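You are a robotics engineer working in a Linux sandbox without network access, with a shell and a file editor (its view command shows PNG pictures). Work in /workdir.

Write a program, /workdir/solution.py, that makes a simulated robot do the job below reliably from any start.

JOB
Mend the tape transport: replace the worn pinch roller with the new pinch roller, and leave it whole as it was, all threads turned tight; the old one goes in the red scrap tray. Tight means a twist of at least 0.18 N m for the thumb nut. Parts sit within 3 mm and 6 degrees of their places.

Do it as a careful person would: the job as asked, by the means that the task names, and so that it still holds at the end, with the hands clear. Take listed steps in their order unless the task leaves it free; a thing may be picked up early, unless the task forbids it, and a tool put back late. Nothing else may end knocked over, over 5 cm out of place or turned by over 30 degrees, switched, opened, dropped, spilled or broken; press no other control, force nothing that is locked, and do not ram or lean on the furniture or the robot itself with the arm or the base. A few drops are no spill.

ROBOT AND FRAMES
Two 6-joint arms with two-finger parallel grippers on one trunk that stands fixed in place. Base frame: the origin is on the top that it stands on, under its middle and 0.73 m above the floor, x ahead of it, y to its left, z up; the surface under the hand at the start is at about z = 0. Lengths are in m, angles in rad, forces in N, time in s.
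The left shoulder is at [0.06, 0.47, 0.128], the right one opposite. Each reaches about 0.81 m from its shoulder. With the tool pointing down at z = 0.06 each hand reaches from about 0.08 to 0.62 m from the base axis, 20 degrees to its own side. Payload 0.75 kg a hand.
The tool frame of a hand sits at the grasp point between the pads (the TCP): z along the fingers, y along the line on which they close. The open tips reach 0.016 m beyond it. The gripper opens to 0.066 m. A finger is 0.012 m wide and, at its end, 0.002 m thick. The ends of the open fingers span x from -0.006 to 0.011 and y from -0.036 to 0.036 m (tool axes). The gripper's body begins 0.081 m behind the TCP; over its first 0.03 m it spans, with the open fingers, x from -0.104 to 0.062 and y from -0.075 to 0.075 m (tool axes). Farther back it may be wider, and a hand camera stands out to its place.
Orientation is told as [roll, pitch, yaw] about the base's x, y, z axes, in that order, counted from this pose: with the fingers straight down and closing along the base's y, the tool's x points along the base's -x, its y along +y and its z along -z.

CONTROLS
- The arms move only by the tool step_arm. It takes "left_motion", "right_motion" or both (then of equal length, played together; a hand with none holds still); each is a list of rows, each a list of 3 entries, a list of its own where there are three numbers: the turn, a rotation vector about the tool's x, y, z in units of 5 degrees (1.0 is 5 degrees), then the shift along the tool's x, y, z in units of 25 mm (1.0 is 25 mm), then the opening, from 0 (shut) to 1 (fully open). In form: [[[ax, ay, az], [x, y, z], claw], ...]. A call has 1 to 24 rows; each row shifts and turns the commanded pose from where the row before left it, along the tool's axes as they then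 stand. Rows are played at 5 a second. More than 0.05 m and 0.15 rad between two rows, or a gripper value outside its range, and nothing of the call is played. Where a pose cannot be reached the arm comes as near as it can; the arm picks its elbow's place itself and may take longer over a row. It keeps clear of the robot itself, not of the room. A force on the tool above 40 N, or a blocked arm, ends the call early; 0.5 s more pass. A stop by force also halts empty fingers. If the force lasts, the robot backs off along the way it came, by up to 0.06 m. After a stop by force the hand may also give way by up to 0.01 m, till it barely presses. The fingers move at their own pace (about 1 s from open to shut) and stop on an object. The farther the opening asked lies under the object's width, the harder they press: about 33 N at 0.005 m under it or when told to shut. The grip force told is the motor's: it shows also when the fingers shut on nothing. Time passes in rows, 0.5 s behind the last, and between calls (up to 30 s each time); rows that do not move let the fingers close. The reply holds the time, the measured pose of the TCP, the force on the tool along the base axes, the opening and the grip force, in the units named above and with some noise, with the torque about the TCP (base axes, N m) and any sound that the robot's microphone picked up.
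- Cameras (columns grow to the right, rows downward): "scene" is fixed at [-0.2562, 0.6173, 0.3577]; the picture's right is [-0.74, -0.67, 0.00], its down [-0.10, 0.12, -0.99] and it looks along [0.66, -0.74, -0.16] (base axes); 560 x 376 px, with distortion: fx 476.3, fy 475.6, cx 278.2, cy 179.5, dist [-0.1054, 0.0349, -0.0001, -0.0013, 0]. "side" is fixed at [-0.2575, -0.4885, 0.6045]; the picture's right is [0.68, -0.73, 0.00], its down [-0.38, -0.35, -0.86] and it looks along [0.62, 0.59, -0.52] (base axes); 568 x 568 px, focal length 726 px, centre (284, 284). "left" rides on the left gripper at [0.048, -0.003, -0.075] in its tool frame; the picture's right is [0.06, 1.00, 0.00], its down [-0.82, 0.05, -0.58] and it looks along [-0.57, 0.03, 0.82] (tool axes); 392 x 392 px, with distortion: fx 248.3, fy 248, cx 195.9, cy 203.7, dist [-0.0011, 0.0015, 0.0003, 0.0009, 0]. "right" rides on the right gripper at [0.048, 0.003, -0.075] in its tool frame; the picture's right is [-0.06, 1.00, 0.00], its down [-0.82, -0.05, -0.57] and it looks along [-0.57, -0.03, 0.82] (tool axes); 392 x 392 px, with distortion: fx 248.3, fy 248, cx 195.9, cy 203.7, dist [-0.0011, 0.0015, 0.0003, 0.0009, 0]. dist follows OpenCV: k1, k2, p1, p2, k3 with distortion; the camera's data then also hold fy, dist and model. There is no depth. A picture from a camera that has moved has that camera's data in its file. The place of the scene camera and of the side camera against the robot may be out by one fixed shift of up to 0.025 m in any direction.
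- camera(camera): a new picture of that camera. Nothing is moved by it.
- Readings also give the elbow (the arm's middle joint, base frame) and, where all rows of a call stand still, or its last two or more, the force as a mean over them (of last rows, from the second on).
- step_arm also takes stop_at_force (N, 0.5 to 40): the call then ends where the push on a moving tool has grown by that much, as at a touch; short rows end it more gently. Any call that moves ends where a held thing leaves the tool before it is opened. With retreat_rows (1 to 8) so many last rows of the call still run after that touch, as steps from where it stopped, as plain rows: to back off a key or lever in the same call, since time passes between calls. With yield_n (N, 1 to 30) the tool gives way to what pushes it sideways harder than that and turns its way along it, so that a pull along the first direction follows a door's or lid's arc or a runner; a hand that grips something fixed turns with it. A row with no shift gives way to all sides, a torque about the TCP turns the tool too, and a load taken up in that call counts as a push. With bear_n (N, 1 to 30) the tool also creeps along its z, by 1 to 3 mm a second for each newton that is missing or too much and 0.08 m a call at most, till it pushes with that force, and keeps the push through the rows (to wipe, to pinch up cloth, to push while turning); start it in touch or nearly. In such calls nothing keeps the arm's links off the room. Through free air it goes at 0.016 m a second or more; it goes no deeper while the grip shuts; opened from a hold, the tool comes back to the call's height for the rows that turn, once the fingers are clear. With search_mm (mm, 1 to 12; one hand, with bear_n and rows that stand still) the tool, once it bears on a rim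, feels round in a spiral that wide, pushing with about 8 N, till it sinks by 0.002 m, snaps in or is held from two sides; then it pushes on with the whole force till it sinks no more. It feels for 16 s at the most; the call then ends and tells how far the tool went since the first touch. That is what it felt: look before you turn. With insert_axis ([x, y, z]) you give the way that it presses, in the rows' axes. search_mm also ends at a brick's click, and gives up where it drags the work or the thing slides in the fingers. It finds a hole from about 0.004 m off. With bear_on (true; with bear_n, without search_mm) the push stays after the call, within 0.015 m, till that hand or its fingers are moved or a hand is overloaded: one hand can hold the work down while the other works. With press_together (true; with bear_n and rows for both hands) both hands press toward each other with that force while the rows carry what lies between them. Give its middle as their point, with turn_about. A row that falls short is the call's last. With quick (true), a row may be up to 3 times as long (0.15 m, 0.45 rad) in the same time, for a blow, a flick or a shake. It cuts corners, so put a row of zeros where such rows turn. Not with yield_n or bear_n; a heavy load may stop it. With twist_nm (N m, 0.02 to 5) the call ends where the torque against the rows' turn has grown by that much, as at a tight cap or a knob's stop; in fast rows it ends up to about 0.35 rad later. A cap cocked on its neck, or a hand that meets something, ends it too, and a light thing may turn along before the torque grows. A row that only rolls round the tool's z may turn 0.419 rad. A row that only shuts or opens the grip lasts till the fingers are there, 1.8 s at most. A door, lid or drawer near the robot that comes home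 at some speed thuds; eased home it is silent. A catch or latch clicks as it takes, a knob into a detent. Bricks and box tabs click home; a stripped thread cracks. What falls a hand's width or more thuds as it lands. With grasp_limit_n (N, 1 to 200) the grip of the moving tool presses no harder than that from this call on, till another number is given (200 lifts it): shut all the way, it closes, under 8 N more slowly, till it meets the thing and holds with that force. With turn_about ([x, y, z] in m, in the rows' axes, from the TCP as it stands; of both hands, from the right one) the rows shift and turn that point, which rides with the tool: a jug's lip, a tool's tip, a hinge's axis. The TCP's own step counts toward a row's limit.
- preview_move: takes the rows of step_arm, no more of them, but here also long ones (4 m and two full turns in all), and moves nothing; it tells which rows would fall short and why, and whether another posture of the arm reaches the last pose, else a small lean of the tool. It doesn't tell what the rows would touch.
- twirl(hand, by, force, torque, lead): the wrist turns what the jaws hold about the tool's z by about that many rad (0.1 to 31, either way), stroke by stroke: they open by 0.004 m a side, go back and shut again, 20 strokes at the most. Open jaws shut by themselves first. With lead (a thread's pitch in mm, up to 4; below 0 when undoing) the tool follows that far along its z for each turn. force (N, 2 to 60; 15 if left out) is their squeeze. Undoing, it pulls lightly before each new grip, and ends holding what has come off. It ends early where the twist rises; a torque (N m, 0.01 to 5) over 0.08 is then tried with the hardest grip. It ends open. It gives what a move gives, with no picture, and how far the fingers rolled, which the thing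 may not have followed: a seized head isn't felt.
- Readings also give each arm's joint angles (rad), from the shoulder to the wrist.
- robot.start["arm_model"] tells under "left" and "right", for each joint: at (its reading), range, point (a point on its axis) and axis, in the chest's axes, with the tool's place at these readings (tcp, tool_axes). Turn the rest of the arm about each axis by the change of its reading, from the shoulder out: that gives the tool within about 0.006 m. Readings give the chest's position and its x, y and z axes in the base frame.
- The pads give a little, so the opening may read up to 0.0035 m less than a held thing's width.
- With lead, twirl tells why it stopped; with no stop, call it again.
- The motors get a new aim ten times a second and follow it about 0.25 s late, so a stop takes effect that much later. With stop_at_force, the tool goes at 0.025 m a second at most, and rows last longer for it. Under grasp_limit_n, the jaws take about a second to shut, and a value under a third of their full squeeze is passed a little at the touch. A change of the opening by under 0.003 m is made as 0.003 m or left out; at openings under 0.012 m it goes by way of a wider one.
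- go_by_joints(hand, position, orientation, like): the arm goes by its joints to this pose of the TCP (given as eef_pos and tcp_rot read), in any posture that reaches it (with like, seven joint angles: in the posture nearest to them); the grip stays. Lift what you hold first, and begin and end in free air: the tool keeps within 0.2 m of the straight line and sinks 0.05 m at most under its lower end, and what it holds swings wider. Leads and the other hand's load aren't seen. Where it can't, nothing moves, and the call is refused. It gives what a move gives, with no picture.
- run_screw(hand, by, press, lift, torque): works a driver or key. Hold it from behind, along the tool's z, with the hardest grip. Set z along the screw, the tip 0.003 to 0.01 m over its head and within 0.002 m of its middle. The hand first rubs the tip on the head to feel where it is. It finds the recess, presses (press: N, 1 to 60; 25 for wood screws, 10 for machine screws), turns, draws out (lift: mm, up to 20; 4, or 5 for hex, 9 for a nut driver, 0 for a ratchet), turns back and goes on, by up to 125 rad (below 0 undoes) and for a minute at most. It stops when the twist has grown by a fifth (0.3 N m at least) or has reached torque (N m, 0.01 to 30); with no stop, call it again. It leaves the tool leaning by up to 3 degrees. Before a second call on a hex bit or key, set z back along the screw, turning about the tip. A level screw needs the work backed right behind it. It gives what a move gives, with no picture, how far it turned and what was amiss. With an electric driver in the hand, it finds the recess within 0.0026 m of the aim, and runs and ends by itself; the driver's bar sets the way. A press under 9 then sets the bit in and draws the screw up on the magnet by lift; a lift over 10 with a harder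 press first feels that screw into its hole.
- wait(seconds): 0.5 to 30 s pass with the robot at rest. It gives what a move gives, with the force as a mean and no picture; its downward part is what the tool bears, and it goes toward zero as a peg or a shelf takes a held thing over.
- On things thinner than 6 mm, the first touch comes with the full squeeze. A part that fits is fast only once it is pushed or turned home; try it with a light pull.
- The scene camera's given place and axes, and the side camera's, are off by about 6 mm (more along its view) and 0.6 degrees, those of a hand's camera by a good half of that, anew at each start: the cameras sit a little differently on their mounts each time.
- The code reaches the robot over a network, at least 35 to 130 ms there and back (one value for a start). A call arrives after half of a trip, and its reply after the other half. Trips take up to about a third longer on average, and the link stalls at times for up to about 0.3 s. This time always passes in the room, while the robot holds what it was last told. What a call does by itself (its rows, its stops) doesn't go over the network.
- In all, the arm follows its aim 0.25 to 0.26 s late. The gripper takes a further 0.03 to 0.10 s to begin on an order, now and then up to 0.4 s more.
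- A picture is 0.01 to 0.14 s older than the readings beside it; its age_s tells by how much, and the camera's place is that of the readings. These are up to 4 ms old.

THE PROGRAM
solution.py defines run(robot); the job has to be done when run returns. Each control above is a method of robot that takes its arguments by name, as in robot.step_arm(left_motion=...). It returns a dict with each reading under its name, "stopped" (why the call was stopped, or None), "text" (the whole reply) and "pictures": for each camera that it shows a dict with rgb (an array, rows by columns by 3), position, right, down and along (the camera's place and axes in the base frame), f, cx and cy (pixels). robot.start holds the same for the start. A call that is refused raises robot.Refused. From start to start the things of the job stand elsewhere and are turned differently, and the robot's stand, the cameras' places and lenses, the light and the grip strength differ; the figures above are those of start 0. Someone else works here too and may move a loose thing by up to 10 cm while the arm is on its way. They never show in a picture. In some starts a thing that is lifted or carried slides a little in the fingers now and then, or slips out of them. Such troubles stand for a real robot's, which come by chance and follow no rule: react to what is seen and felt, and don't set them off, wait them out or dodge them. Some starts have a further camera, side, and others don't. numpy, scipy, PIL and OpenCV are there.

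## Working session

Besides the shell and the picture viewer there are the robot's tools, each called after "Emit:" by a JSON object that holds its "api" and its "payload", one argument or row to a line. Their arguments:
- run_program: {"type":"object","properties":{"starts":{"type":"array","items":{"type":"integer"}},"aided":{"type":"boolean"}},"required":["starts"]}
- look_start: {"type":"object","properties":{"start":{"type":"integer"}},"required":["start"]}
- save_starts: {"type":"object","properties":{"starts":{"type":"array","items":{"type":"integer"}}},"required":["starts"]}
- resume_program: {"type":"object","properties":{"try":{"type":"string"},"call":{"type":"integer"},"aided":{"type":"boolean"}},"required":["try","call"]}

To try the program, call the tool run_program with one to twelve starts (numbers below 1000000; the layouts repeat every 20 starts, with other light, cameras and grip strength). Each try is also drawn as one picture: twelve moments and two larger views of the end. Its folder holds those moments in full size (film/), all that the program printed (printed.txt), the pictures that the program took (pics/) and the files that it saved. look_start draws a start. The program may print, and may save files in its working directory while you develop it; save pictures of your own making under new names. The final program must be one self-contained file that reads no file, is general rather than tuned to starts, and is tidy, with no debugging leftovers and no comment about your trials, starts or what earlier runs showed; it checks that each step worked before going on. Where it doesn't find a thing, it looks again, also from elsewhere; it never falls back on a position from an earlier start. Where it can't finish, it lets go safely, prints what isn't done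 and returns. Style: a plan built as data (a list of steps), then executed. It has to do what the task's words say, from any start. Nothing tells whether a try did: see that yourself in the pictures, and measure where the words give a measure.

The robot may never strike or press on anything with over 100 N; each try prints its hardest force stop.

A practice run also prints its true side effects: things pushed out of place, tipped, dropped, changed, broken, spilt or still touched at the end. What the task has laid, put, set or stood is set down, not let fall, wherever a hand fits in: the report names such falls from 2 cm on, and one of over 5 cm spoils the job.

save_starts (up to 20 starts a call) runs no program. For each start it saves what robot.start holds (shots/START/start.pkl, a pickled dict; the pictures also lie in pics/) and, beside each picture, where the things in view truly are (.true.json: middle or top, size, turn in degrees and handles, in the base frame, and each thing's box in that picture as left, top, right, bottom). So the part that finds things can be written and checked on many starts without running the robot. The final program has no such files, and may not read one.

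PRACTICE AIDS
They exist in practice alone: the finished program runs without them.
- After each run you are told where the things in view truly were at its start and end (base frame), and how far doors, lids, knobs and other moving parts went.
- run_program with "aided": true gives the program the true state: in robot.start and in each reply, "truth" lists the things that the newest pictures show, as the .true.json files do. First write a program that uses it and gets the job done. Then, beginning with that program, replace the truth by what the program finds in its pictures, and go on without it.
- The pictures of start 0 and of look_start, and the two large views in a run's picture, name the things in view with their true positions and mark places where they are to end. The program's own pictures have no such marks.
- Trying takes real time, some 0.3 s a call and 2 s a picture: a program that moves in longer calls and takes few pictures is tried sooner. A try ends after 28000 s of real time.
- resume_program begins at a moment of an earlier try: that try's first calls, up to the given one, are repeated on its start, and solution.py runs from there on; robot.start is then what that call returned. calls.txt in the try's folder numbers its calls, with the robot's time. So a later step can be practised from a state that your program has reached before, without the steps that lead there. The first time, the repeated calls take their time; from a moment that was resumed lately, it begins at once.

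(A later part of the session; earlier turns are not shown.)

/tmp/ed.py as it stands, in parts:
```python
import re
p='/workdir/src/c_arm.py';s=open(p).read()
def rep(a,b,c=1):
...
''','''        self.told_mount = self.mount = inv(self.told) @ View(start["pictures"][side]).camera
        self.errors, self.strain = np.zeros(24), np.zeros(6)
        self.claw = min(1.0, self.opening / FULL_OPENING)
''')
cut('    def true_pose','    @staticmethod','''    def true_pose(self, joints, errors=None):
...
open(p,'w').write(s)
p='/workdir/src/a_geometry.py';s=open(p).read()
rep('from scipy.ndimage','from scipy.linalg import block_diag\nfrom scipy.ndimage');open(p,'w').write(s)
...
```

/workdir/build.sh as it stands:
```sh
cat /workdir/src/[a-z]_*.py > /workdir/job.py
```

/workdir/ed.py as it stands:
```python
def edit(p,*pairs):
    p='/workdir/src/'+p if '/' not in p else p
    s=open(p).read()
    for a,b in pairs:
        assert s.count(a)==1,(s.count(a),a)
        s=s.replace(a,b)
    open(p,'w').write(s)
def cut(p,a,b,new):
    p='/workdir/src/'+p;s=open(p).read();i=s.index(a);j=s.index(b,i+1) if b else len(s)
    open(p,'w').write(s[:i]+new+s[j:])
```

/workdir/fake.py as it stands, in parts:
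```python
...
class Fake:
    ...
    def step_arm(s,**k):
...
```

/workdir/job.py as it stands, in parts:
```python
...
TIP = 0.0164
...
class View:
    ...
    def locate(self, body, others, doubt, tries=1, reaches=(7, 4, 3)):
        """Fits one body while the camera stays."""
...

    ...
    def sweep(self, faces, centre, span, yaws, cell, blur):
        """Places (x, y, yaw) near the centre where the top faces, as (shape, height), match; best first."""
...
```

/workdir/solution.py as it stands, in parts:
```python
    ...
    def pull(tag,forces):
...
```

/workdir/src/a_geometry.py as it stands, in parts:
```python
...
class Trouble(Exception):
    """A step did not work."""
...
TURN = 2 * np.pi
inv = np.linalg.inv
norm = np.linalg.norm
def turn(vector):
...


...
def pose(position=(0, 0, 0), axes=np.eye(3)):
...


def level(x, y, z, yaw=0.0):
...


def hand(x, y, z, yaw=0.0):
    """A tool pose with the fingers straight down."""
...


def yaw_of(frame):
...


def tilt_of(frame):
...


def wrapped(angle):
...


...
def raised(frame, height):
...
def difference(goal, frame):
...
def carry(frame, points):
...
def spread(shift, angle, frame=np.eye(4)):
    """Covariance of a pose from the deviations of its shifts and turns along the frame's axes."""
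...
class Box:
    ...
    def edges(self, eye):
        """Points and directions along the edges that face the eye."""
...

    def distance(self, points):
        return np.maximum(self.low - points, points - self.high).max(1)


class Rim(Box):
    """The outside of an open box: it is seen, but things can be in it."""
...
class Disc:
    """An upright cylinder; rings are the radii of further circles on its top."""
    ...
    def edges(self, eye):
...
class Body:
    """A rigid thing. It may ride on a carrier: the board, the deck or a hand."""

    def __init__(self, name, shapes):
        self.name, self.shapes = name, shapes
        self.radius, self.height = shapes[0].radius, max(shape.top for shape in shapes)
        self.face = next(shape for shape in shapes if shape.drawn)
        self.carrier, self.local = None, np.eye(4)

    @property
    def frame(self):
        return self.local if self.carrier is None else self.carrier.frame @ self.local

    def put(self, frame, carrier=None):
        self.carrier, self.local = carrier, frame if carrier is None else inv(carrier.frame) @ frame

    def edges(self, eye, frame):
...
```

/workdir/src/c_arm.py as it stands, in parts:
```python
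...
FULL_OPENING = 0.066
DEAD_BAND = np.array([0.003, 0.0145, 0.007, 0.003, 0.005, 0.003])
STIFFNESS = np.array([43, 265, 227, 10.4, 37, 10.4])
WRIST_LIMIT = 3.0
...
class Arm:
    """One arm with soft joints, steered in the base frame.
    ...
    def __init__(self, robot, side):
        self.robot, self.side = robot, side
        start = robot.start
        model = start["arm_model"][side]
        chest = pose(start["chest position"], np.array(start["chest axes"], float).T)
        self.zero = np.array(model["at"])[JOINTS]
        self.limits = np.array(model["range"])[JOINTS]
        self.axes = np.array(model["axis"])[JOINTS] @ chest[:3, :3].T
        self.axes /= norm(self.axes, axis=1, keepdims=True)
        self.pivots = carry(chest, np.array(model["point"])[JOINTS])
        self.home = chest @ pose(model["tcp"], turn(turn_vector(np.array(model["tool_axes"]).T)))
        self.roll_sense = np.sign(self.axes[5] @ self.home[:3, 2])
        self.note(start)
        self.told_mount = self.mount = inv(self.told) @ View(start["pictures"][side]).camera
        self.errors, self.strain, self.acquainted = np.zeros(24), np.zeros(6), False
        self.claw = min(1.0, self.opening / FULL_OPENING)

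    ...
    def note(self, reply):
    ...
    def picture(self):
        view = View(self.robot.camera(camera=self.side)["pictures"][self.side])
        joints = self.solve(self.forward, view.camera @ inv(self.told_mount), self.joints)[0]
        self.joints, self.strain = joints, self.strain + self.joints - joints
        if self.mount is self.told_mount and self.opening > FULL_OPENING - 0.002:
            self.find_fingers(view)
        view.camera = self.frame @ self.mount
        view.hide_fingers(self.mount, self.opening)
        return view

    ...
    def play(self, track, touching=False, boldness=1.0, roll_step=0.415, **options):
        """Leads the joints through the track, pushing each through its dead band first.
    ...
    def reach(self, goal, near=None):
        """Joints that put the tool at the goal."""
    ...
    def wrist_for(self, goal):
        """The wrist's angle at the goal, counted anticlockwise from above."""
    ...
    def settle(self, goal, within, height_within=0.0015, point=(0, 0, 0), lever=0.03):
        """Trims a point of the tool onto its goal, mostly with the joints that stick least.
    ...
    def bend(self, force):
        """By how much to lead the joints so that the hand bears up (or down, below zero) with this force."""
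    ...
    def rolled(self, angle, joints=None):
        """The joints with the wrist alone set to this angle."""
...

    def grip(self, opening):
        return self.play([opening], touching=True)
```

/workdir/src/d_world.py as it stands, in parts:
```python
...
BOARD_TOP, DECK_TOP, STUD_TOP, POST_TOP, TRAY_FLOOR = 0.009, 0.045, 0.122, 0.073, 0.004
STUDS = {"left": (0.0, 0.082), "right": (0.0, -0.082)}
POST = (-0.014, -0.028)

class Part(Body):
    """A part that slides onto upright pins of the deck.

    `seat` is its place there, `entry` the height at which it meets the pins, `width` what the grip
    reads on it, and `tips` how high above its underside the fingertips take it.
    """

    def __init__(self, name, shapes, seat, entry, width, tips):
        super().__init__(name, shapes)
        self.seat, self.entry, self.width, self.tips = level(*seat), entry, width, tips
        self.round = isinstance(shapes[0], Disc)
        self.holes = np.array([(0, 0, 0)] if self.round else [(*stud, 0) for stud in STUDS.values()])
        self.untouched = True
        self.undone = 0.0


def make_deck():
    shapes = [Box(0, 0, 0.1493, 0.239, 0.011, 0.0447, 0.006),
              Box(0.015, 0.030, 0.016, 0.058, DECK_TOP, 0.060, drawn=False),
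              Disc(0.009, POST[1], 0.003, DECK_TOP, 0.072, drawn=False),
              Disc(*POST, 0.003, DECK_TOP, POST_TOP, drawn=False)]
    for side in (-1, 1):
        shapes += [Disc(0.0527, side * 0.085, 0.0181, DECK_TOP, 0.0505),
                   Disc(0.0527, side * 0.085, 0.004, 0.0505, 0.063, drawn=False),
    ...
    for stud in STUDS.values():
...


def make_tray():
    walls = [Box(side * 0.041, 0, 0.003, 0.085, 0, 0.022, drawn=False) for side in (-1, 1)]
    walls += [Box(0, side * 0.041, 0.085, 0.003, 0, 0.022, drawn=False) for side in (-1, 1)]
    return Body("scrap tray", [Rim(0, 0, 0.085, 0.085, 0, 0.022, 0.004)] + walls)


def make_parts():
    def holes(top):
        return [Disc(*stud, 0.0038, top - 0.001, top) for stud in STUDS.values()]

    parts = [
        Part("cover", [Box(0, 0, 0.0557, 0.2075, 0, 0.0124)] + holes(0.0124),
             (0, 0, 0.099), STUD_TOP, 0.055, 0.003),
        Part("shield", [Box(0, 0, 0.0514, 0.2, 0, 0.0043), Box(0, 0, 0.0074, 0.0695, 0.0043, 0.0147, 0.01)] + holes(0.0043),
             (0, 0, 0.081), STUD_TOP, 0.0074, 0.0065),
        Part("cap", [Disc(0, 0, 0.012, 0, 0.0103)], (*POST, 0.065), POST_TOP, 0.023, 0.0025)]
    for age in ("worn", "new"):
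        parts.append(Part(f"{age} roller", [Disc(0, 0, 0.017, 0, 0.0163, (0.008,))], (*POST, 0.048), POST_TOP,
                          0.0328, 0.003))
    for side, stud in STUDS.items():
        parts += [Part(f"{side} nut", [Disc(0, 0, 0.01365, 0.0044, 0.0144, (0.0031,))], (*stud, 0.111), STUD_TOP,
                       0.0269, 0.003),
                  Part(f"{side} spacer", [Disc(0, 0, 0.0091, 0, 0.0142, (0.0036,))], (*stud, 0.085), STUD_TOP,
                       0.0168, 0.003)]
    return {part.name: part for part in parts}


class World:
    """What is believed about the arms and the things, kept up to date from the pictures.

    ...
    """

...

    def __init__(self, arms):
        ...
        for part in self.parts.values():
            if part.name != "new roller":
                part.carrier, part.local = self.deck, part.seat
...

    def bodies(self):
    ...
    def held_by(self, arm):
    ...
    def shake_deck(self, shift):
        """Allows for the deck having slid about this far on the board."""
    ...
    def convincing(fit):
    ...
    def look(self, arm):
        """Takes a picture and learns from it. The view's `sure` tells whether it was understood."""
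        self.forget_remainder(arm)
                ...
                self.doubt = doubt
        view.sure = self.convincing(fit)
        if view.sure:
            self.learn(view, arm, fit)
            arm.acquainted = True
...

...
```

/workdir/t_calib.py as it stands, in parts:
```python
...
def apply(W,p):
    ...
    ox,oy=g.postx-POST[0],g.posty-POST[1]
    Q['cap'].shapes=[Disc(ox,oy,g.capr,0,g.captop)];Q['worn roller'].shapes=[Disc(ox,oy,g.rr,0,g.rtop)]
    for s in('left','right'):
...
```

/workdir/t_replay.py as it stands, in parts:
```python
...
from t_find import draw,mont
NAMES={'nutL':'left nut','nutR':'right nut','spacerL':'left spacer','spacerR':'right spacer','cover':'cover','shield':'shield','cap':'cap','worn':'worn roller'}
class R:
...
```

View /workdir/v/a.png

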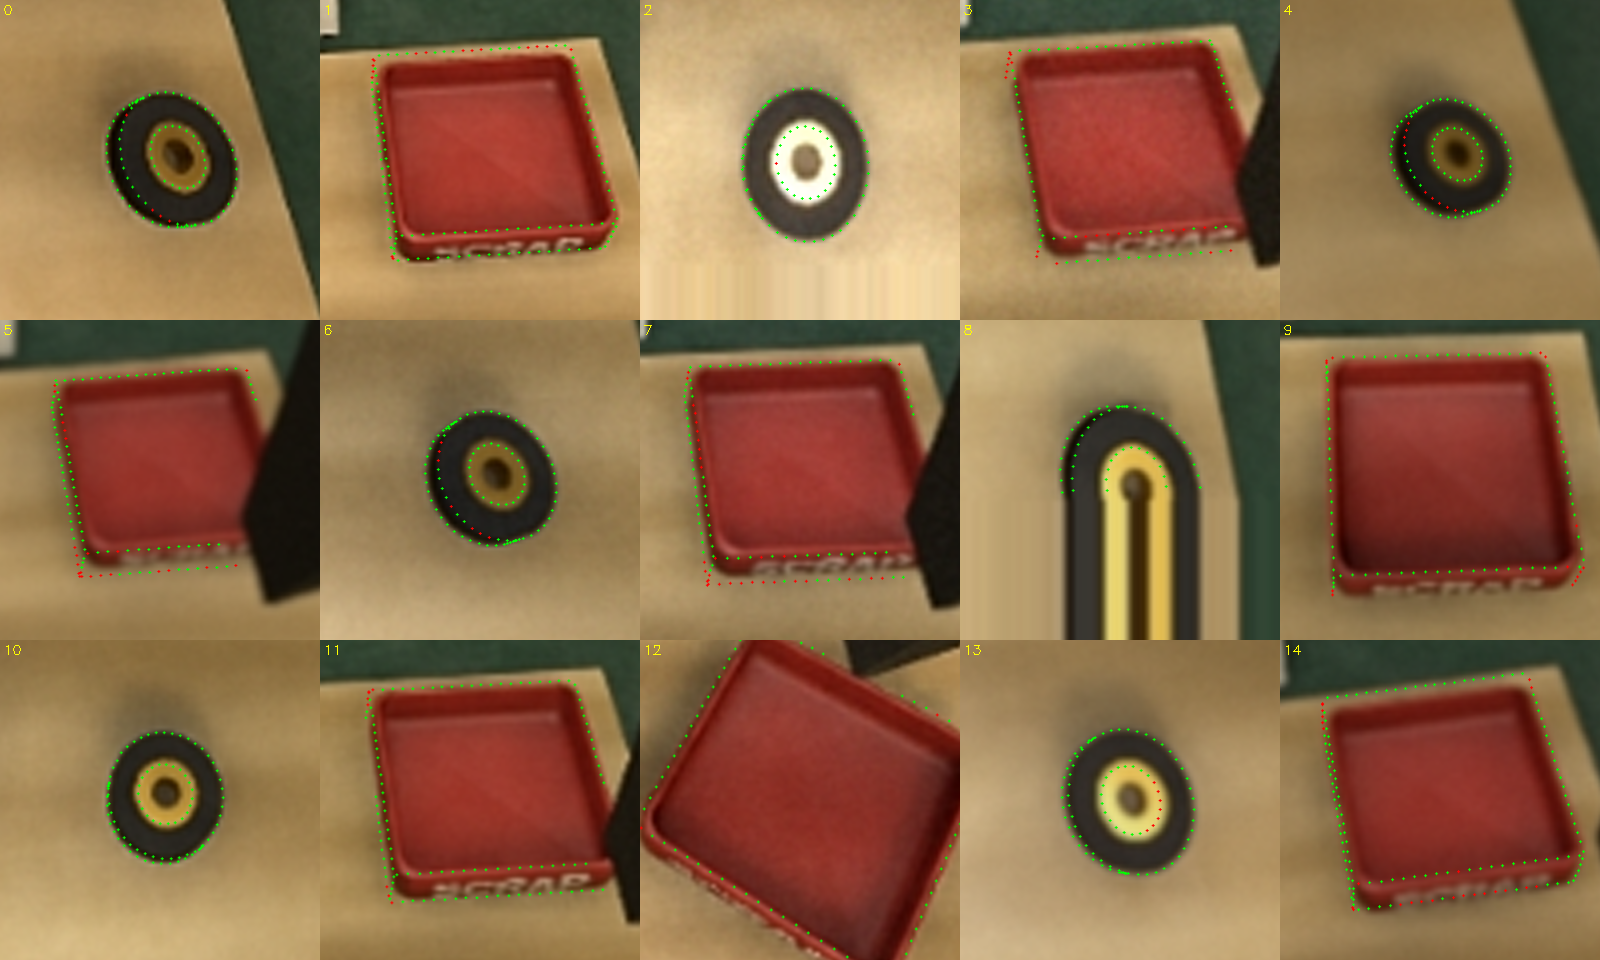

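```bash
cd /workdir; python3 - <<'E'
from ed import *
edit('a_geometry.py',('''    """A rigid thing. It may ride on a carrier: the board, the deck or a hand."""

    def __init__(self, name, shapes):
        self.name, self.shapes = name, shapes
''','''    """A rigid thing. It may ride on a carrier: the board, the deck or a hand.

    `tint` is how much redder and bluer than the board its top looks, as logarithms.
    """

    def __init__(self, name, shapes, tint=None):
        self.name, self.shapes, self.tint = name, shapes, tint
'''),('''        self.face = next(shape for shape in shapes if shape.drawn)
''','''        self.face = next(shape for shape in shapes if shape.drawn)
        self.round = isinstance(self.face, Disc)
'''),('''    def distance(self, points):
        points = carry(inv(self.frame), points)
''','''    def top_points(self, scales):
        """Points on the top face, along its outline shrunk by each scale."""
        rim = self.face.edges(np.array([0, 0, 1.0]))[:, :3]
        rim = rim[norm(rim[:, :2], axis=1) > 0.9 * self.radius] if self.round else rim
        return np.vstack([rim * (scale, scale, 1) for scale in scales])

    def distance(self, points):
        points = carry(inv(self.frame), points)
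'''))
cut('d_world.py','class Part(Body)','def make_deck','''class Part(Body):
    """A part that slides onto upright pins of the deck.

    `seat` is its place there, `entry` the height at which it meets the pins, `width` what the grip
    reads on it, and `tips` how high above its underside the fingertips take it.
    """

    def __init__(self, name, shapes, tint, seat, entry, width, tips=0.003):
        super().__init__(name, shapes, tint)
        self.seat, self.entry, self.width, self.tips = level(*seat), entry, width, tips
        self.holes = np.array([(0, 0, 0)] if self.round else [(*stud, 0) for stud in STUDS.values()])
        self.untouched = True


''')
cut('d_world.py','def make_tray','class World','''def make_tray():
    walls = [Box(side * 0.04, 0, 0.003, 0.083, 0, 0.022, drawn=False) for side in (-1, 1)]
    walls += [Box(0, side * 0.04, 0.083, 0.003, 0, 0.022, drawn=False) for side in (-1, 1)]
    floor = Box(0, 0, 0.08, 0.08, 0, TRAY_FLOOR, drawn=False)
    return Body("scrap tray", [floor, Rim(0, 0, 0.082, 0.082, 0.001, 0.0215, 0.004)] + walls, (0.77, 0.24))


def make_parts():
    def holes(top):
        return [Disc(*stud, 0.0038, top - 0.001, top) for stud in STUDS.values()]

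    cover = [Box(0, 0, 0.0557, 0.2075, 0, 0.0124)] + holes(0.0124)
    shield = [Box(0, 0, 0.0514, 0.2, 0, 0.0043), Box(0, 0, 0.0074, 0.0695, 0.0043, 0.0147, 0.01)] + holes(0.0043)
    roller = [Disc(0, 0, 0.017, 0, 0.0163, (0.0087,))]
    nut = [Disc(0, 0, 0.01365, 0.0044, 0.0144, (0.0031,))]
    spacer = [Disc(0, 0, 0.0091, 0, 0.0142, (0.0036,))]
    parts = [Part("cover", cover, (-0.1, 0.2), (0, 0, 0.099), STUD_TOP, 0.055),
             Part("shield", shield, (0.35, -0.35), (0, 0, 0.081), STUD_TOP, 0.0074, 0.0065),
             Part("cap", [Disc(0, 0, 0.012, 0, 0.0103)], (-0.1, 0.15), (*POST, 0.065), POST_TOP, 0.023, 0.0025),
             Part("worn roller", roller, (0.15, -0.1), (*POST, 0.048), POST_TOP, 0.0328),
             Part("new roller", roller, (-0.25, 0.45), (*POST, 0.048), POST_TOP, 0.0328)]
    for side, stud in STUDS.items():
        parts += [Part(f"{side} nut", nut, (0.2, -0.7), (*stud, 0.111), STUD_TOP, 0.0269),
                  Part(f"{side} spacer", spacer, (-0.75, 1.0), (*stud, 0.085), STUD_TOP, 0.0168)]
    return {part.name: part for part in parts}


''')
s=open('src/d_world.py').read().rstrip('\n')+'''

    # single things

    def floors(self, thing):
        """The bodies that the thing could lie on, with the heights of their tops over the table."""
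        flat = [body for body in self.bodies() if not body.round and body is not thing
                and body.carrier not in self.arms.values()]
        return [(body, (inv(self.board.frame) @ body.frame)[2, 3] + body.shapes[0].top) for body in flat]

    def floor_at(self, thing, x, y):
        """Height of what the thing would lie on at this place of the board's frame."""
        def over(body):
            point = carry(inv(body.frame) @ self.board.frame, (x, y, 0))
            return np.all(np.abs(point[:2]) < body.shapes[0].high[:2])

        return max([top for body, top in self.floors(thing) if over(body)], default=0.0)

    def ways_to_lie(self, thing, x, y, yaw, floor):
        """Poses, in the board's frame and each with its doubt, of a thing seen there at that level."""
        flat = spread((0.004, 0.004, 0.0006), (0.004, 0.004, 0.001 if thing.round else 0.06))
        ways = [(level(x, y, floor, yaw), flat)] if abs(self.floor_at(thing, x, y) - floor) < 0.002 else []
        beyond = np.abs((x, y)) - self.board.face.high[:2]
        if thing.round and floor == BOARD_TOP and -0.008 < beyond.max() < thing.radius:
            outward = np.r_[np.sign((x, y)) * (beyond == beyond.max()), 0]
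            lean = np.arcsin(min(0.8, BOARD_TOP / (1.3 * thing.radius)))
            axes = turn(np.cross((0, 0, 1), outward) * lean)
            ways.append((pose((x, y, thing.radius * np.sin(lean)) - axes[:, 2] * (1, 1, 0) * thing.height, axes),
                         spread((0.004, 0.004, 0.0015), (0.03, 0.03, 0.001)) + spread(0, 0.1 * np.abs(outward[[1, 0, 2]]))))
        return ways

    def looks_like(self, view, thing, frame):
        """Whether the colour at this pose is the thing's."""
        others = [body for body in self.bodies()[1:] if body is not thing]
        board = view.colour(carry(self.board.frame, self.board.top_points((0.3, 0.5, 0.7, 0.9))), others)
        colour = view.colour(carry(frame, thing.top_points((0.7, 0.85))), [])
        if board is not None:
            view.arm.board_colour = board
        if colour is None or view.arm.board_colour is None:
            return colour is not None
        ratio = np.log((colour + 3) / (view.arm.board_colour + 3))
        return norm(ratio[[0, 2]] - ratio[1] - thing.tint) < 0.55

    def accept(self, view, thing, fits):
        """Takes over the best of the fits that show the thing lying loose. Returns whether there is one."""
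        for fit in sorted(fits, key=lambda fit: -fit.merit):
            middle = carry(fit.frames[1], [(0, 0, thing.height / 2)])
            clash = any(body.distance(middle)[0] < 0 for body in self.bodies() if body is not thing)
            if fit.support > 0.72 and fit.hits.sum() >= 28 and not clash and self.looks_like(view, thing, fit.frames[1]):
                thing.put(fit.frames[1], self.board)
                return True
        return False

    def refit(self, view, thing):
        """Looks for a loose thing just where it is thought to lie."""
        lean = 0.03 if tilt_of(inv(self.board.frame) @ thing.frame) > 0.1 else 0.003
        doubt = spread((0.004, 0.004, 0.0005), (lean, lean, 0.001 if thing.round else 0.05))
        return any(self.accept(view, thing, [view.locate(thing, self.bodies(), doubt, tries)]) for tries in (2, 12))

    def find(self, view, thing, centre, span):
        """Searches the picture for a loose thing, within the span of a point of the base frame."""
        known, back = (thing.carrier, thing.local), inv(self.board.frame)
        yaws = [0.0] if thing.round else yaw_of(thing.frame) + np.radians(np.arange(-90, 90, 5))
        fits = []
        for floor in {0.0, BOARD_TOP} | {round(top, 3) for _, top in self.floors(thing) if thing is not self.tray}:
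            face = [(thing.face, self.board.frame[2, 3] + floor + thing.face.top)]
            ways = []
            for x, y, yaw in view.sweep(face, centre, span, yaws, 0.0015 if thing.round else 0.003, 1.0):
                x, y, _ = carry(back, (x, y, floor))
                ways += self.ways_to_lie(thing, x, y, yaw - yaw_of(self.board.frame), floor)
            for frame, doubt in ways[:6]:
                thing.put(self.board.frame @ frame, self.board)
                fits.append(view.locate(thing, self.bodies(), doubt, 2))
        thing.carrier, thing.local = known
        return self.accept(view, thing, fits)

    def refit_held(self, view, arm, part):
        """Measures how the part sits in the fingers. Returns whether it was seen there."""
        for slide, swing, tries in ((0.002, 0.03, 2), (0.005, 0.2, 40)):
            doubt = spread((slide, 0.0003, slide), (0.004, swing, 0.001 if part.round else 0.006), arm.frame)
            fit = view.locate(part, self.bodies(), doubt, tries)
            if fit.support > (0.85 if tries == 2 else 0.7) and fit.hits.sum() >= 14:
                part.put(fit.frames[1], arm)
                return True
        return False

    def gap_to_seat(self, view, part):
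        """How far above its seat a part on the pins is seen, or None where it is not seen."""
        part.put(self.deck.frame @ part.seat, self.deck)
        doubt = spread((0.0006, 0.0006, 0.005), (0.01, 0.01, 0.001) if part.round else (0.04, 0.01, 0.006), part.frame)
        fit = view.locate(part, self.bodies(), doubt, 12)
        if fit.support < 0.7 or fit.hits.sum() < 14:
            return None
        return carry(inv(part.frame) @ fit.frames[1], part.holes)[:, 2].max()


'''
open('src/d_world.py','w').write(s)
edit('c_arm.py',('''        self.errors, self.strain, self.acquainted = np.zeros(24), np.zeros(6), False
''','''        self.errors, self.strain = np.zeros(24), np.zeros(6)
        self.acquainted, self.board_colour = False, None
'''),('''        view.camera = self.frame @ self.mount
        view.hide''','''        view.arm, view.camera = self, self.frame @ self.mount
        view.hide'''))
E
cat > src/e_job.py <<'E'
# ---------------------------------------------------------------- the job

REACH = 0.565
HIGH, LOW = 0.140, 0.050
STROKE = 2.9
THREAD_TURNS, PILOT_DEPTH = 6.15, 0.005
TIGHT = 0.28
AROUND = np.radians(np.arange(-180, 180, 15))
PROBES = [(0, 0), (0, 0)] + [(r * np.cos(a), r * np.sin(a)) for r in (0.0012, 0.0024) for a in TURN * np.arange(5) * 0.4]


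class Dropped(Trouble):
    """A part is no longer in the fingers."""


def gripper_points(opening):
    """Points on the fingers, the gripper's body and its camera, in the tool's frame."""
    points = [(x, side * (opening / 2 + out), TIP - up) for side in (-1, 1)
              for up in (0, 0.005, 0.012, 0.02, 0.03, 0.045, 0.06)
              for x in (-0.001 - 0.23 * up, 0.004, min(0.0095 + 0.25 * up, 0.023))
              for out in (0, 0.003 + 0.27 * up)]
    points += [(x, y, -0.08) for x in np.linspace(-0.035, 0.06, 6) for y in np.linspace(-0.075, 0.075, 9)]
    return np.array(points + [(x, y, -0.058) for x in (0.035, 0.05, 0.065) for y in (-0.02, 0, 0.02)])


class Job:
    def __init__(self, robot):
        self.arms = {side: Arm(robot, side) for side in ("left", "right")}
        self.world = World(self.arms)
        self.board, self.deck, self.tray = self.world.board, self.world.deck, self.world.tray
        self.parts = self.world.parts
        self.turns_out = {f"{side} nut": 0.0 for side in STUDS}
        self.resting = set()

    # which arm, and how it gets there

    def arms_for(self, *frames):
        """The arms that reach all these places, the one nearer to the transport first."""
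        arms = sorted(self.arms.values(), key=lambda arm: arm.span(self.deck.frame[:3, 3]))
        return [arm for arm in arms if all(arm.span(frame[:3, 3]) < REACH for frame in frames)]

    def arm_for(self, frame):
        return (self.arms_for(frame) or [min(self.arms.values(), key=lambda arm: arm.span(frame[:3, 3]))])[0]

    def rest(self, arm):
        if arm.side not in self.resting:
            self.cruise(arm, hand(0.27, 0.7 * arm.pivots[0, 1], 0.24), FULL_OPENING)
            self.resting.add(arm.side)

    def travel(self, arm, goal, opening=None):
        """Moves this arm to the goal once the other is out of the way."""
        self.rest(next(other for other in self.arms.values() if other is not arm))
        self.resting.discard(arm.side)
        self.cruise(arm, goal, opening)

    def cruise(self, arm, goal, opening):
        """Up, across and down, high enough to clear what lies between."""
        load, start = self.world.held_by(arm), arm.frame
        path = carry(inv(self.deck.frame), np.linspace(start[:3, 3], goal[:3, 3], 20)) * (1, 1, 0) + (0, 0, 0.03)
        near_deck = self.deck.face.distance(path).min() < 0.025 + (load.radius if load else 0.015)
        height = self.board.frame[2, 3] + (HIGH if near_deck else LOW) + max(TIP, load.local[2, 3] if load else 0)
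        legs = [(raised(goal, max(0, height - goal[2, 3])), 0.15 if load else 0.2)]
        if norm((goal - start)[:2, 3]) < 0.012 and abs(wrapped(yaw_of(goal) - yaw_of(start))) < 0.2:
            legs = []
        elif start[2, 3] < height - 0.004:
            legs.insert(0, (raised(start, height - start[2, 3]), 0.1))
        if not legs or goal[2, 3] < height:
            legs.append((goal, 0.1))
        self.move(arm, *legs, opening=opening)

    def move(self, arm, *legs, **options):
        if not arm.move(*legs, **options):
            self.check_hold(arm)
            raise Trouble(f"the {arm.side} arm was stopped: {arm.reply['stopped']}")
        self.check_hold(arm)

    def check_hold(self, arm):
        part = self.world.held_by(arm)
        if part and (arm.opening < part.width - 0.004 or "left the tool" in (arm.reply["stopped"] or "")):
            self.write_off(part)

    def write_off(self, part):
        """Notes that the part has fallen somewhere under the hand."""
        x, y, _ = (inv(self.board.frame) @ part.frame)[:3, 3]
        yaw = 0 if part.round else yaw_of(part.frame) - yaw_of(self.board.frame)
        part.put(self.board.frame @ level(x, y, self.world.floor_at(part, x, y), yaw), self.board)
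        self.world.shake_deck(0.001)
        raise Dropped(f"the {part.name} slipped out of the fingers")

    def easiest(self, arm, tools, opening, thing):
        """Index of the tool pose that keeps best clear of other things and turns the wrist least."""
        points = gripper_points(opening)
        others = [body for body in self.world.bodies() if body is not thing and body.carrier is not arm]

        def cost(tool):
            gaps = np.array([body.distance(carry(tool, points)) for body in others])
            crowding = (np.maximum(0, 0.006 - gaps) ** 2).sum() / 0.003 ** 2
            yaw = wrapped(yaw_of(tool) - yaw_of(self.deck.frame))
            return crowding + 0.3 * abs(yaw) + 100 * (abs(arm.wrist_for(tool)) > WRIST_LIMIT - 0.2)

        return min(range(len(tools)), key=lambda i: cost(tools[i]))

    # looking

    def look(self, arm):
        """A picture, from which the place of a held part is measured too."""
        view, part = self.world.look(arm), self.world.held_by(arm)
        if part:
            view.shows_load = self.world.refit_held(view, arm, part)
            self.check_hold(arm)
        return view

    def look_at_deck(self, arm):
        view = self.look(arm)
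        if not view.sure and not self.world.shows_little:
            raise Trouble("the transport is not where it was")
        return view

    def lookouts(self, arm, point):
        """Poses from which the arm sees the surroundings of a point."""
        for yaw, height in ((0, 0.17), (-1.3, 0.2), (1.3, 0.2), (0, 0.27), (-2.2, 0.24), (2.2, 0.24)):
            place = point[:2] - 0.2 * height * np.array([np.cos(yaw), np.sin(yaw)])
            place += (arm.pivots[0, :2] - place) * max(0, 1 - (REACH - 0.04) / arm.span(np.r_[place, 0]))
            tool = hand(*np.clip(place, (0.14, -1), (0.42, 1)), height, yaw)
            if abs(arm.wrist_for(tool)) < WRIST_LIMIT - 0.1:
                yield tool

    def seek(self, thing, points):
        """Searches for a loose thing about these points, from one side after another."""
        for point in points:
            arm = thing.carrier if thing.carrier in self.arms.values() else self.arm_for(pose(point))
            for tool in self.lookouts(arm, point):
                self.travel(arm, tool, None if self.world.held_by(arm) else FULL_OPENING)
                if self.world.find(self.look(arm), thing, point, 0.22):
                    return
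        raise Trouble(f"the {thing.name} is not to be found")

    def spot(self, arm, thing):
        """Makes sure where a loose thing lies."""
        ways = [thing.frame[:3, 3] + (0, 0, thing.height + 0.045 + TIP)]
        yaws = AROUND if thing.round else yaw_of(thing.frame) + np.array([-1, 1]) * np.pi / 2
        tools = [hand(*ways[0], yaw) for yaw in yaws]
        self.travel(arm, tools[self.easiest(arm, tools, FULL_OPENING, thing)], FULL_OPENING)
        view = self.look(arm)
        if not (self.world.refit(view, thing) or self.world.find(view, thing, thing.frame[:3, 3], 0.15)):
            self.seek(thing, [thing.frame[:3, 3]])

    def steer(self, arm, aim, within, height_within=0.0015, thing=None):
        """Brings the tool to aim(), which each new picture may shift."""
        load = self.world.held_by(arm)
        point, lever = (load.local[:3, 3], 0.015 if load.round else 0.082) if load else (np.zeros(3), 0.03)
        for _ in range(4):
            view = self.look_at_deck(arm)
            if thing is not None and thing.carrier is self.board and not self.world.refit(view, thing):
                raise Trouble(f"the {thing.name} is not where it was")
            miss = norm(difference(aim(), arm.frame)[:3] * (1, 1, 0.5))
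            if miss > 0.005:
                self.move(arm, (aim(), 0.04))
            arm.settle(aim(), within, height_within, point, lever)
            self.check_hold(arm)
            if miss < 6 * within:
                return

    # taking and leaving

    def surround(self, arm, part, tips, lead=0.003):
        """Puts the open fingers round a part, which ends `lead` along the pads from the wrist's axis."""
        yaws = AROUND if part.round else np.array([-1, 1]) * np.pi / 2
        grasps = [hand(0, 0, tips + TIP, yaw) @ pose((-lead, 0, 0)) for yaw in yaws]
        if tilt_of(part.frame) > 0.15:
            grasps = sorted(grasps, key=lambda grasp: abs((part.frame @ grasp)[2, 1]))[:2]
        opening = min(FULL_OPENING, part.width + 0.014)
        grasp = grasps[self.easiest(arm, [part.frame @ grasp for grasp in grasps], opening, part)]
        clear = part.height - tips + 0.009
        self.travel(arm, raised(part.frame @ grasp, clear), opening)
        self.steer(arm, lambda: raised(part.frame @ grasp, clear), 0.001, 0.004, part)
        self.move(arm, (part.frame @ grasp, 0.04))
        self.steer(arm, lambda: part.frame @ grasp, 0.0007, 0.0012)

    def close_on(self, arm, part):
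        """Shuts the fingers on the part, which they centre and square between them."""
        local = inv(arm.frame) @ part.frame
        arm.grip(0)
        if abs(arm.opening - part.width) > 0.002:
            raise Trouble(f"the fingers missed the {part.name}")
        local[1, 3] = 0
        part.carrier, part.local, part.untouched = arm, local, False

    def draw(self, arm, distance, most_force):
        """Draws a held part straight up in short steps, harder while it sticks. Returns whether it came."""
        start, force, risen = arm.frame, 0.0, 0.0
        while risen < distance and force <= most_force:
            joints = arm.reach(raised(start, risen + 0.004)) + arm.bend(force)
            arm.play([joints, joints], touching=True)
            self.check_hold(arm)
            before, risen = risen, arm.frame[2, 3] - start[2, 3]
            force = force + 3 if risen - before < 0.0015 else max(0.0, force - 3)
        arm.play([arm.joints], touching=True)
        self.world.shake_deck(0.001)
        return risen >= distance

    def lift(self, arm, part, from_pins):
        """Lifts a gripped part clear and makes sure that it has come along."""
        rise = 0.025
        if from_pins:
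            rise = part.entry + 0.012 - (inv(self.deck.frame) @ part.frame)[2, 3]
        self.move(arm, (raised(arm.frame, max(rise, 0.005)), 0.03))
        if not self.look(arm).shows_load:
            raise Trouble(f"the {part.name} is not seen in the fingers")

    def take(self, arm, part):
        if part.carrier is arm:
            return
        on_pins = part.carrier is self.deck
        self.surround(arm, part, part.tips)
        self.close_on(arm, part)
        if on_pins and not self.draw(arm, 0.005, 12):
            part.carrier, part.local = self.deck, part.seat
            raise Trouble(f"the {part.name} does not come off")
        self.lift(arm, part, on_pins)

    def let_go(self, arm, part, carrier):
        """Opens the fingers and draws them back, till the part is well in view."""
        part.put(part.frame, carrier)
        arm.play([arm.joints, min(FULL_OPENING, part.width + 0.012)], touching=True)
        start = arm.frame
        self.move(arm, (raised(start, 0.016), 0.05), (raised(start, 0.04), 0.1))

    def set_down(self, arm, part, places, watch=None):
        """Stands the held part at the easiest of the poses that places() gives."""
        tools = [place @ inv(part.local) for place in places()]
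        chosen = self.easiest(arm, tools, min(FULL_OPENING, part.width + 0.012), part)

        def aim(height):
            return raised(places()[chosen] @ inv(part.local), height)

        self.travel(arm, aim(0.03 if watch else 0.012))
        self.steer(arm, lambda: aim(0.03 if watch else 0.012), 0.002, 0.004, watch)
        self.move(arm, (aim(0.005), 0.04), (aim(-0.002), 0.02), touching=True)
        x, y, _ = carry(inv(self.board.frame), part.frame[:3, 3])
        yaw = 0 if part.round else yaw_of(part.frame) - yaw_of(self.board.frame)
        self.let_go(arm, part, self.board)
        part.put(self.board.frame @ level(x, y, self.world.floor_at(part, x, y), yaw), self.board)
        if not self.world.refit(self.look(arm), part):
            self.spot(arm, part)

    def free_place(self, part, arms):
        """A clear place on the board that all these arms reach, in the board's frame."""
        if part.round:
            places = [level(x, y, BOARD_TOP) for x in (-0.128, 0.12) for y in np.linspace(-0.3, 0.3, 61)]
        else:
            places = [level(0.015, side * y, BOARD_TOP, side * np.pi / 2) for side in (-1, 1) for y in (0.285, 0.19)]
        others = [body for body in self.world.bodies()[1:] if body is not part]

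        def cost(place):
            frame = self.board.frame @ place
            points = carry(frame, part.top_points((0.5, 1)) * (1, 1, 0.5))
            gaps = [body.distance(points).min() for body in others]
            crowding = sum(max(0, (0.03 if body.round else 0.018) - gap) for body, gap in zip(others, gaps))
            span = max(arm.span(frame[:3, 3]) for arm in arms)
            shared = len(self.arms_for(frame)) > len(arms)
            return 1000 * crowding + 100 * (span > REACH) + span + 0.5 * shared + 2 * (place[0, 3] > 0.1)

        return min(places, key=cost)

    def park(self, arm, part, arms):
        """Sets a held part down on the board, within reach of all these arms."""
        place = self.free_place(part, arms)
        if not part.round and abs(arm.wrist_for(self.board.frame @ place @ inv(part.local))) > WRIST_LIMIT - 0.2:
            place = place @ level(0, 0, 0, np.pi)
        spins = AROUND if part.round else [0]
        self.set_down(arm, part, lambda: [self.board.frame @ place @ level(0, 0, 0, spin) for spin in spins])

    def bring(self, part, goal):
        """Gets the part into a hand that reaches the goal, by way of the board where need be."""
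        for _ in range(4):
            holder = part.carrier if part.carrier in self.arms.values() else None
            if part.carrier is self.board:
                self.spot((self.arms_for(part.frame, goal) or [self.arm_for(part.frame)])[0], part)
            arm = holder or (self.arms_for(part.frame, goal) or [self.arm_for(part.frame)])[0]
            self.take(arm, part)
            if arm in self.arms_for(goal) or not self.arms_for(goal):
                if self.sits_well(part):
                    return arm
                self.park(arm, part, [arm])
            else:
                self.park(arm, part, list(self.arms.values()))
        raise Trouble(f"the {part.name} cannot be gripped well")

    @staticmethod
    def sits_well(part):
        x, _, z = part.local[:3, 3]
        return tilt_of(part.local) < 0.1 and -0.003 < x < 0.009 and -0.0035 < z - TIP - part.tips < 0.005

    # putting on

    def height_of(self, part):
        """Height of the part's highest hole, in the deck's frame."""
        return carry(inv(self.deck.frame) @ part.frame, part.holes)[:, 2].max()

    def enter(self, arm, part, depth):
        """Gets a held part this deep onto its pins. Returns the tool's pose for each height of the part."""
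        spins = AROUND if part.round else [0, np.pi][:1 + (part.name == "shield")]
        tools = [self.deck.frame @ part.seat @ level(0, 0, 0, spin) @ inv(part.local) for spin in spins]
        spin = spins[self.easiest(arm, tools, min(FULL_OPENING, part.width + 0.012), part)]
        probe = np.zeros(2)

        def aim(height):
            return self.deck.frame @ level(*(part.seat[:2, 3] + probe), height, spin) @ inv(part.local)

        self.travel(arm, aim(part.entry + 0.014))
        for probe in PROBES:
            self.look_at_deck(arm)
            if not self.sits_well(part):
                raise Trouble(f"the {part.name} has shifted in the fingers")
            self.move(arm, (aim(part.entry + 0.003), 0.02))
            self.steer(arm, lambda: aim(part.entry + 0.003), 0.0004)
            self.move(arm, (aim(part.entry - depth - 0.001), 0.012), touching=True)
            self.world.shake_deck(0.0005)
            self.look_at_deck(arm)
            if self.height_of(part) < part.entry - 0.0035:
                return aim
            self.move(arm, (raised(arm.frame, part.entry + 0.008 - self.height_of(part)), 0.03))
        raise Trouble(f"the {part.name} does not go on")

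    def check_seated(self, arm, part, within=0.0025):
        gap = self.world.gap_to_seat(self.look_at_deck(arm), part)
        if gap is None:
            part.put(part.frame, self.board)
            raise Trouble(f"the {part.name} is not seen in its place")
        return gap < within

    def press(self, arm, part, force):
        """Presses a part home with the shut fingers."""
        tools = [self.deck.frame @ part.seat @ hand(0, 0, part.height + TIP, yaw) @ pose((-0.004, 0, 0))
                 for yaw in AROUND]
        local = inv(self.deck.frame) @ tools[self.easiest(arm, tools, 0, part)]
        self.travel(arm, raised(self.deck.frame @ local, 0.025), 0)
        self.steer(arm, lambda: raised(self.deck.frame @ local, 0.014), 0.0007, 0.003)
        self.move(arm, (raised(self.deck.frame @ local, 0.003), 0.012), touching=True)
        for share in (0.3, 0.55, 0.8, 1.0):
            joints = arm.reach(raised(self.deck.frame @ local, arm.frame[2, 3] - (self.deck.frame @ local)[2, 3] - 0.002))
            if not arm.play([joints + arm.bend(-share * force)] * 3, touching=True):
                break
        self.world.shake_deck(0.001)
        self.move(arm, (raised(arm.frame, 0.04), 0.06), opening=0.04)

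    # nuts

    def wind_back(self, arm, nut, tips, wrist):
        """Opens, turns the wrist back and centres the fingers on the stud, the tips this high over the nut's seat."""
        def aim():
            return pose((self.deck.frame @ nut.seat)[:3, 3] + (0, 0, tips + TIP), hand(0, 0, 0, yaw_of(arm.frame))[:3, :3])

        joints = arm.rolled(arm.wrist, arm.reach(aim()))
        if not arm.play([arm.joints, nut.width + 0.01, joints, arm.rolled(wrist, joints)]):
            raise Trouble(f"the {arm.side} arm was stopped: {arm.reply['stopped']}")
        self.world.shake_deck(0.0004)
        self.steer(arm, aim, 0.0009, 0.002)

    def turn_nut(self, arm, nut, wrist, lead=0.0, **options):
        """Grips the nut on its stud and turns the wrist to this angle. Returns whether it got there."""
        before, joints = arm.wrist, arm.joints + lead
        turned = arm.play([nut.width - 0.007, joints, arm.rolled(wrist, joints)], touching=True, **options)
        if abs(arm.opening - nut.width) > 0.002:
            raise Trouble(f"the fingers lost the {nut.name}")
        self.turns_out[nut.name] += (arm.wrist - before) / TURN
        return turned

    def comes_off(self, arm, nut):
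        """Tries the gripped nut with a light pull. If it comes, the hand holds it."""
        nut.put(raised(self.deck.frame @ nut.seat, STUD_TOP - PILOT_DEPTH - nut.seat[2, 3]), arm)
        if self.draw(arm, 0.005, 3):
            return True
        nut.carrier, nut.local = self.deck, nut.seat
        return False

    # steps

    def find_transport(self):
        views = [(arm, None) for arm in self.arms.values()]
        views += [(arm, hand(0.24, share * arm.pivots[0, 1], 0.27)) for share in (0.3, 0.6) for arm in self.arms.values()]
        for arm, tool in views:
            if tool is not None:
                self.travel(arm, tool, FULL_OPENING)
            if self.world.find_transport(arm.picture(), arm):
                break
        else:
            raise Trouble("the transport is not to be found")
        for arm in reversed(self.arms_for()):
            toward = np.sign(arm.pivots[0, 1] - self.deck.frame[1, 3])
            for tool in (hand(-0.1, toward * 0.2, 0.23), hand(-0.04, toward * 0.16, 0.19, -toward * 1.3)):
                self.travel(arm, self.deck.frame @ tool, FULL_OPENING)
                self.look(arm)
            if not arm.acquainted:
                raise Trouble(f"the {arm.side} camera does not see the transport")

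    def find_loose(self, name):
        thing = self.tray if name == self.tray.name else self.parts[name]
        ahead = 0.07 if thing is self.tray else -0.13
        places = ((ahead, -0.24), (ahead, 0.24), (-ahead, -0.24), (-ahead, 0.24))
        self.seek(thing, [carry(self.board.frame, (x, y, 0)) for x, y in places])

    def unscrew(self, name):
        nut = self.parts[name]
        if nut.carrier is not self.deck:
            return
        arm = self.arm_for(nut.frame)
        self.surround(arm, nut, nut.tips, lead=0)
        nut.untouched = False
        while self.turns_out[name] < THREAD_TURNS + 4:
            last = self.turns_out[name] + 2 * STROKE / TURN > THREAD_TURNS + 0.3
            self.wind_back(arm, nut, nut.tips + last * (STUD_TOP - PILOT_DEPTH - nut.seat[2, 3]), -STROKE)
            self.turn_nut(arm, nut, STROKE)
            if last and self.comes_off(arm, nut):
                return self.lift(arm, nut, True)
        raise Trouble(f"the {name} does not come off")

    def lay_aside(self, name):
        part = self.parts[name]
        arm = part.carrier if part.carrier in self.arms.values() else self.arm_for(part.frame)
        if part.carrier is self.board:
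            self.spot(arm, part)
        self.take(arm, part)
        self.park(arm, part, [arm])

    def loosen_cap(self):
        """The smooth cap gives the pads no hold, so it is eased off by the rubber roller under it."""
        roller, cap = self.parts["worn roller"], self.parts["cap"]
        arm = self.arm_for(roller.frame)
        self.surround(arm, roller, roller.tips, lead=0.004)
        self.close_on(arm, roller)
        cap.untouched, start = False, arm.frame
        try:
            came = self.draw(arm, 0.007, 27)
            self.move(arm, (start, 0.015), touching=True)
        finally:
            roller.carrier, roller.local = self.deck, roller.seat
        self.let_go(arm, roller, self.deck)
        if not came:
            raise Trouble("the cap does not come loose")
        cap.local = raised(cap.seat, self.world.gap_to_seat(self.look_at_deck(arm), cap) or 0)

    def scrap(self, name):
        part = self.parts[name]
        arm = self.bring(part, self.tray.frame)
        self.travel(arm, next(self.lookouts(arm, self.tray.frame[:3, 3])))
        view = self.look(arm)
        if not (self.world.refit(view, self.tray) or self.world.find(view, self.tray, self.tray.frame[:3, 3], 0.2)):
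            self.park(arm, part, [arm])
            self.seek(self.tray, [self.tray.frame[:3, 3]])
            raise Trouble("the scrap tray was not where it had been")
        if arm.span(self.tray.frame[:3, 3]) > REACH + 0.02:
            raise Trouble("the scrap tray is out of reach")
        self.set_down(arm, part, lambda: [self.tray.frame @ level(0, 0, TRAY_FLOOR, spin) for spin in AROUND], self.tray)
        if np.abs((inv(self.tray.frame) @ part.frame)[:2, 3]).max() > 0.026:
            raise Trouble(f"the {name} is not in the tray")

    def put_on(self, name):
        part = self.parts[name]
        seat = part.seat[2, 3]
        arm = self.bring(part, self.deck.frame @ part.seat)
        aim = self.enter(arm, part, min(0.007, part.entry - seat - 0.002))
        self.move(arm, (aim(seat - 0.002), 0.025), touching=True)
        self.world.shake_deck(0.0007)
        self.let_go(arm, part, self.deck)
        if not self.check_seated(arm, part, 0.0025 if name != "cap" else 0.008):
            raise Trouble(f"the {name} stands too high")

    def push_home(self, name):
        part = self.parts[name]
        arm = self.arm_for(part.frame)
        self.press(arm, part, 30)
        if not self.check_seated(arm, part, 0.0015):
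            raise Trouble(f"the {name} is not home")

    def start_nut(self, name):
        """Sets the nut on its stud and turns it till the thread has taken it."""
        nut = self.parts[name]
        arm = self.bring(nut, self.deck.frame @ nut.seat)
        self.enter(arm, nut, PILOT_DEPTH + 0.001)
        nut.carrier, nut.local = self.deck, nut.seat
        self.turns_out[name] = THREAD_TURNS
        for _ in range(2):
            self.wind_back(arm, nut, nut.tips + 0.003, STROKE)
            self.turn_nut(arm, nut, -STROKE, lead=arm.bend(-4))
        if self.comes_off(arm, nut):
            raise Trouble(f"the thread did not take the {name}")

    def tighten(self, name):
        nut = self.parts[name]
        arm = self.arm_for(nut.frame)
        if norm((inv(arm.frame) @ nut.frame)[:2, 3]) > 0.005:
            self.surround(arm, nut, nut.tips, lead=0)
        while self.turns_out[name] > -4:
            self.wind_back(arm, nut, nut.tips, STROKE)
            safely = np.clip(TURN * (self.turns_out[name] - 0.6), 0, 2 * STROKE)
            if not self.turn_nut(arm, nut, STROKE - safely, twist_nm=0.2):
                continue
            while arm.wrist > 0.2 - STROKE:
                free = self.turn_nut(arm, nut, max(-STROKE, arm.wrist - 1.08), roll_step=0.05, twist_nm=0.12)
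                if (not free or abs(arm.strain[5]) * STIFFNESS[5] > 0.15) and self.bears(arm, nut, TIGHT):
                    self.let_go(arm, nut, self.deck)
                    if not self.check_seated(arm, nut, 0.002):
                        raise Trouble(f"the {name} is stuck above its seat")
                    return
        raise Trouble(f"the {name} does not get tight")

    def bears(self, arm, nut, torque):
        """Twists the gripped nut with this torque till it stands. Returns whether it does."""
        for _ in range(12):
            before = arm.wrist
            if before < -STROKE:
                break
            lead = torque / STIFFNESS[5] + DEAD_BAND[5]
            arm.twist(-lead)
            if abs(arm.opening - nut.width) > 0.002:
                raise Trouble(f"the fingers lost the {nut.name}")
            if before - arm.wrist < 0.1 * lead:
                return True
        return False

    def clear_hands(self):
        for arm in self.arms.values():
            self.rest(arm)

    # running

    def recover(self):
        """Frees the hands from wherever a step broke off, keeping a part that is well held."""
        for arm in self.arms.values():
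            if arm.side in self.resting:
                continue
            if not self.world.held_by(arm):
                arm.play([arm.joints, min(FULL_OPENING, arm.opening + 0.012)], touching=True)
            self.move(arm, (raised(arm.frame, max(0.01, 0.18 - arm.frame[2, 3])), 0.05))
            self.world.shake_deck(0.002)
            self.look(arm)

    def attempt(self, step, *arguments):
        """Does one step, trying again after trouble. Returns whether it got done."""
        for again in range(5):
            try:
                if again:
                    self.recover()
                step(self, *arguments)
                return True
            except Trouble as trouble:
                print(f"{step.__name__} {' '.join(arguments)}: {trouble}")
        return False

    def give_up(self):
        for arm in self.arms.values():
            part = self.world.held_by(arm)
            if part:
                self.park(arm, part, [arm])
        self.clear_hands()


PLAN = [
    (Job.find_transport,),
    (Job.find_loose, "scrap tray"),
    (Job.find_loose, "new roller"),
    (Job.unscrew, "left nut"),
    (Job.lay_aside, "left nut"),
    (Job.unscrew, "right nut"),
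    (Job.lay_aside, "right nut"),
    (Job.lay_aside, "cover"),
    (Job.lay_aside, "left spacer"),
    (Job.lay_aside, "right spacer"),
    (Job.lay_aside, "shield"),
    (Job.loosen_cap,),
    (Job.lay_aside, "cap"),
    (Job.scrap, "worn roller"),
    (Job.put_on, "new roller"),
    (Job.put_on, "cap"),
    (Job.push_home, "cap"),
    (Job.put_on, "shield"),
    (Job.put_on, "right spacer"),
    (Job.put_on, "left spacer"),
    (Job.put_on, "cover"),
    (Job.start_nut, "right nut"),
    (Job.tighten, "right nut"),
    (Job.start_nut, "left nut"),
    (Job.tighten, "left nut"),
    (Job.clear_hands,),
]


def run(robot):
    job = Job(robot)
    for number, step in enumerate(PLAN):
        if not job.attempt(*step):
            job.attempt(Job.give_up)
            print("Not done:", "; ".join(" ".join((action.__name__, *names)) for action, *names in PLAN[number:]))
            return
    print("The new pinch roller is in, the transport is whole and the worn roller lies in the scrap tray.")
E
python3 - <<'E'
from ed import *
edit('c_arm.py',('''    def grip(self, opening):''','''    def twist(self, lead):
        """Sets the wrist's aim this far ahead of where it stands, which makes a known torque."""
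        rows = [[[0, 0, np.degrees(-lead - self.strain[5] * self.roll_sense) / 5], [0, 0, 0], self.claw]]
        aim = self.rolled(self.wrist + lead)[5]
        self.note(self.robot.step_arm(**{self.side + "_motion": rows + [[[0, 0, 0], [0, 0, 0], self.claw]] * 2}))
        self.strain[5] = 0 if self.reply["stopped"] else aim - self.joints[5]

    def grip(self, opening):'''))
edit('d_world.py',('''        view.sure = self.convincing(fit)
        if view.sure:
''','''        view.puzzling = len(fit.hits) >= 30 and not self.convincing(fit)
        if self.convincing(fit):
'''),("The view's `sure` tells whether it was understood.","The view is `puzzling` if it shows something else than expected."))
edit('e_job.py',('if not view.sure and not self.world.shows_little:','if view.puzzling:'))
E
sh build.sh; python3 -c "import job"
```

```text
(no output)
```

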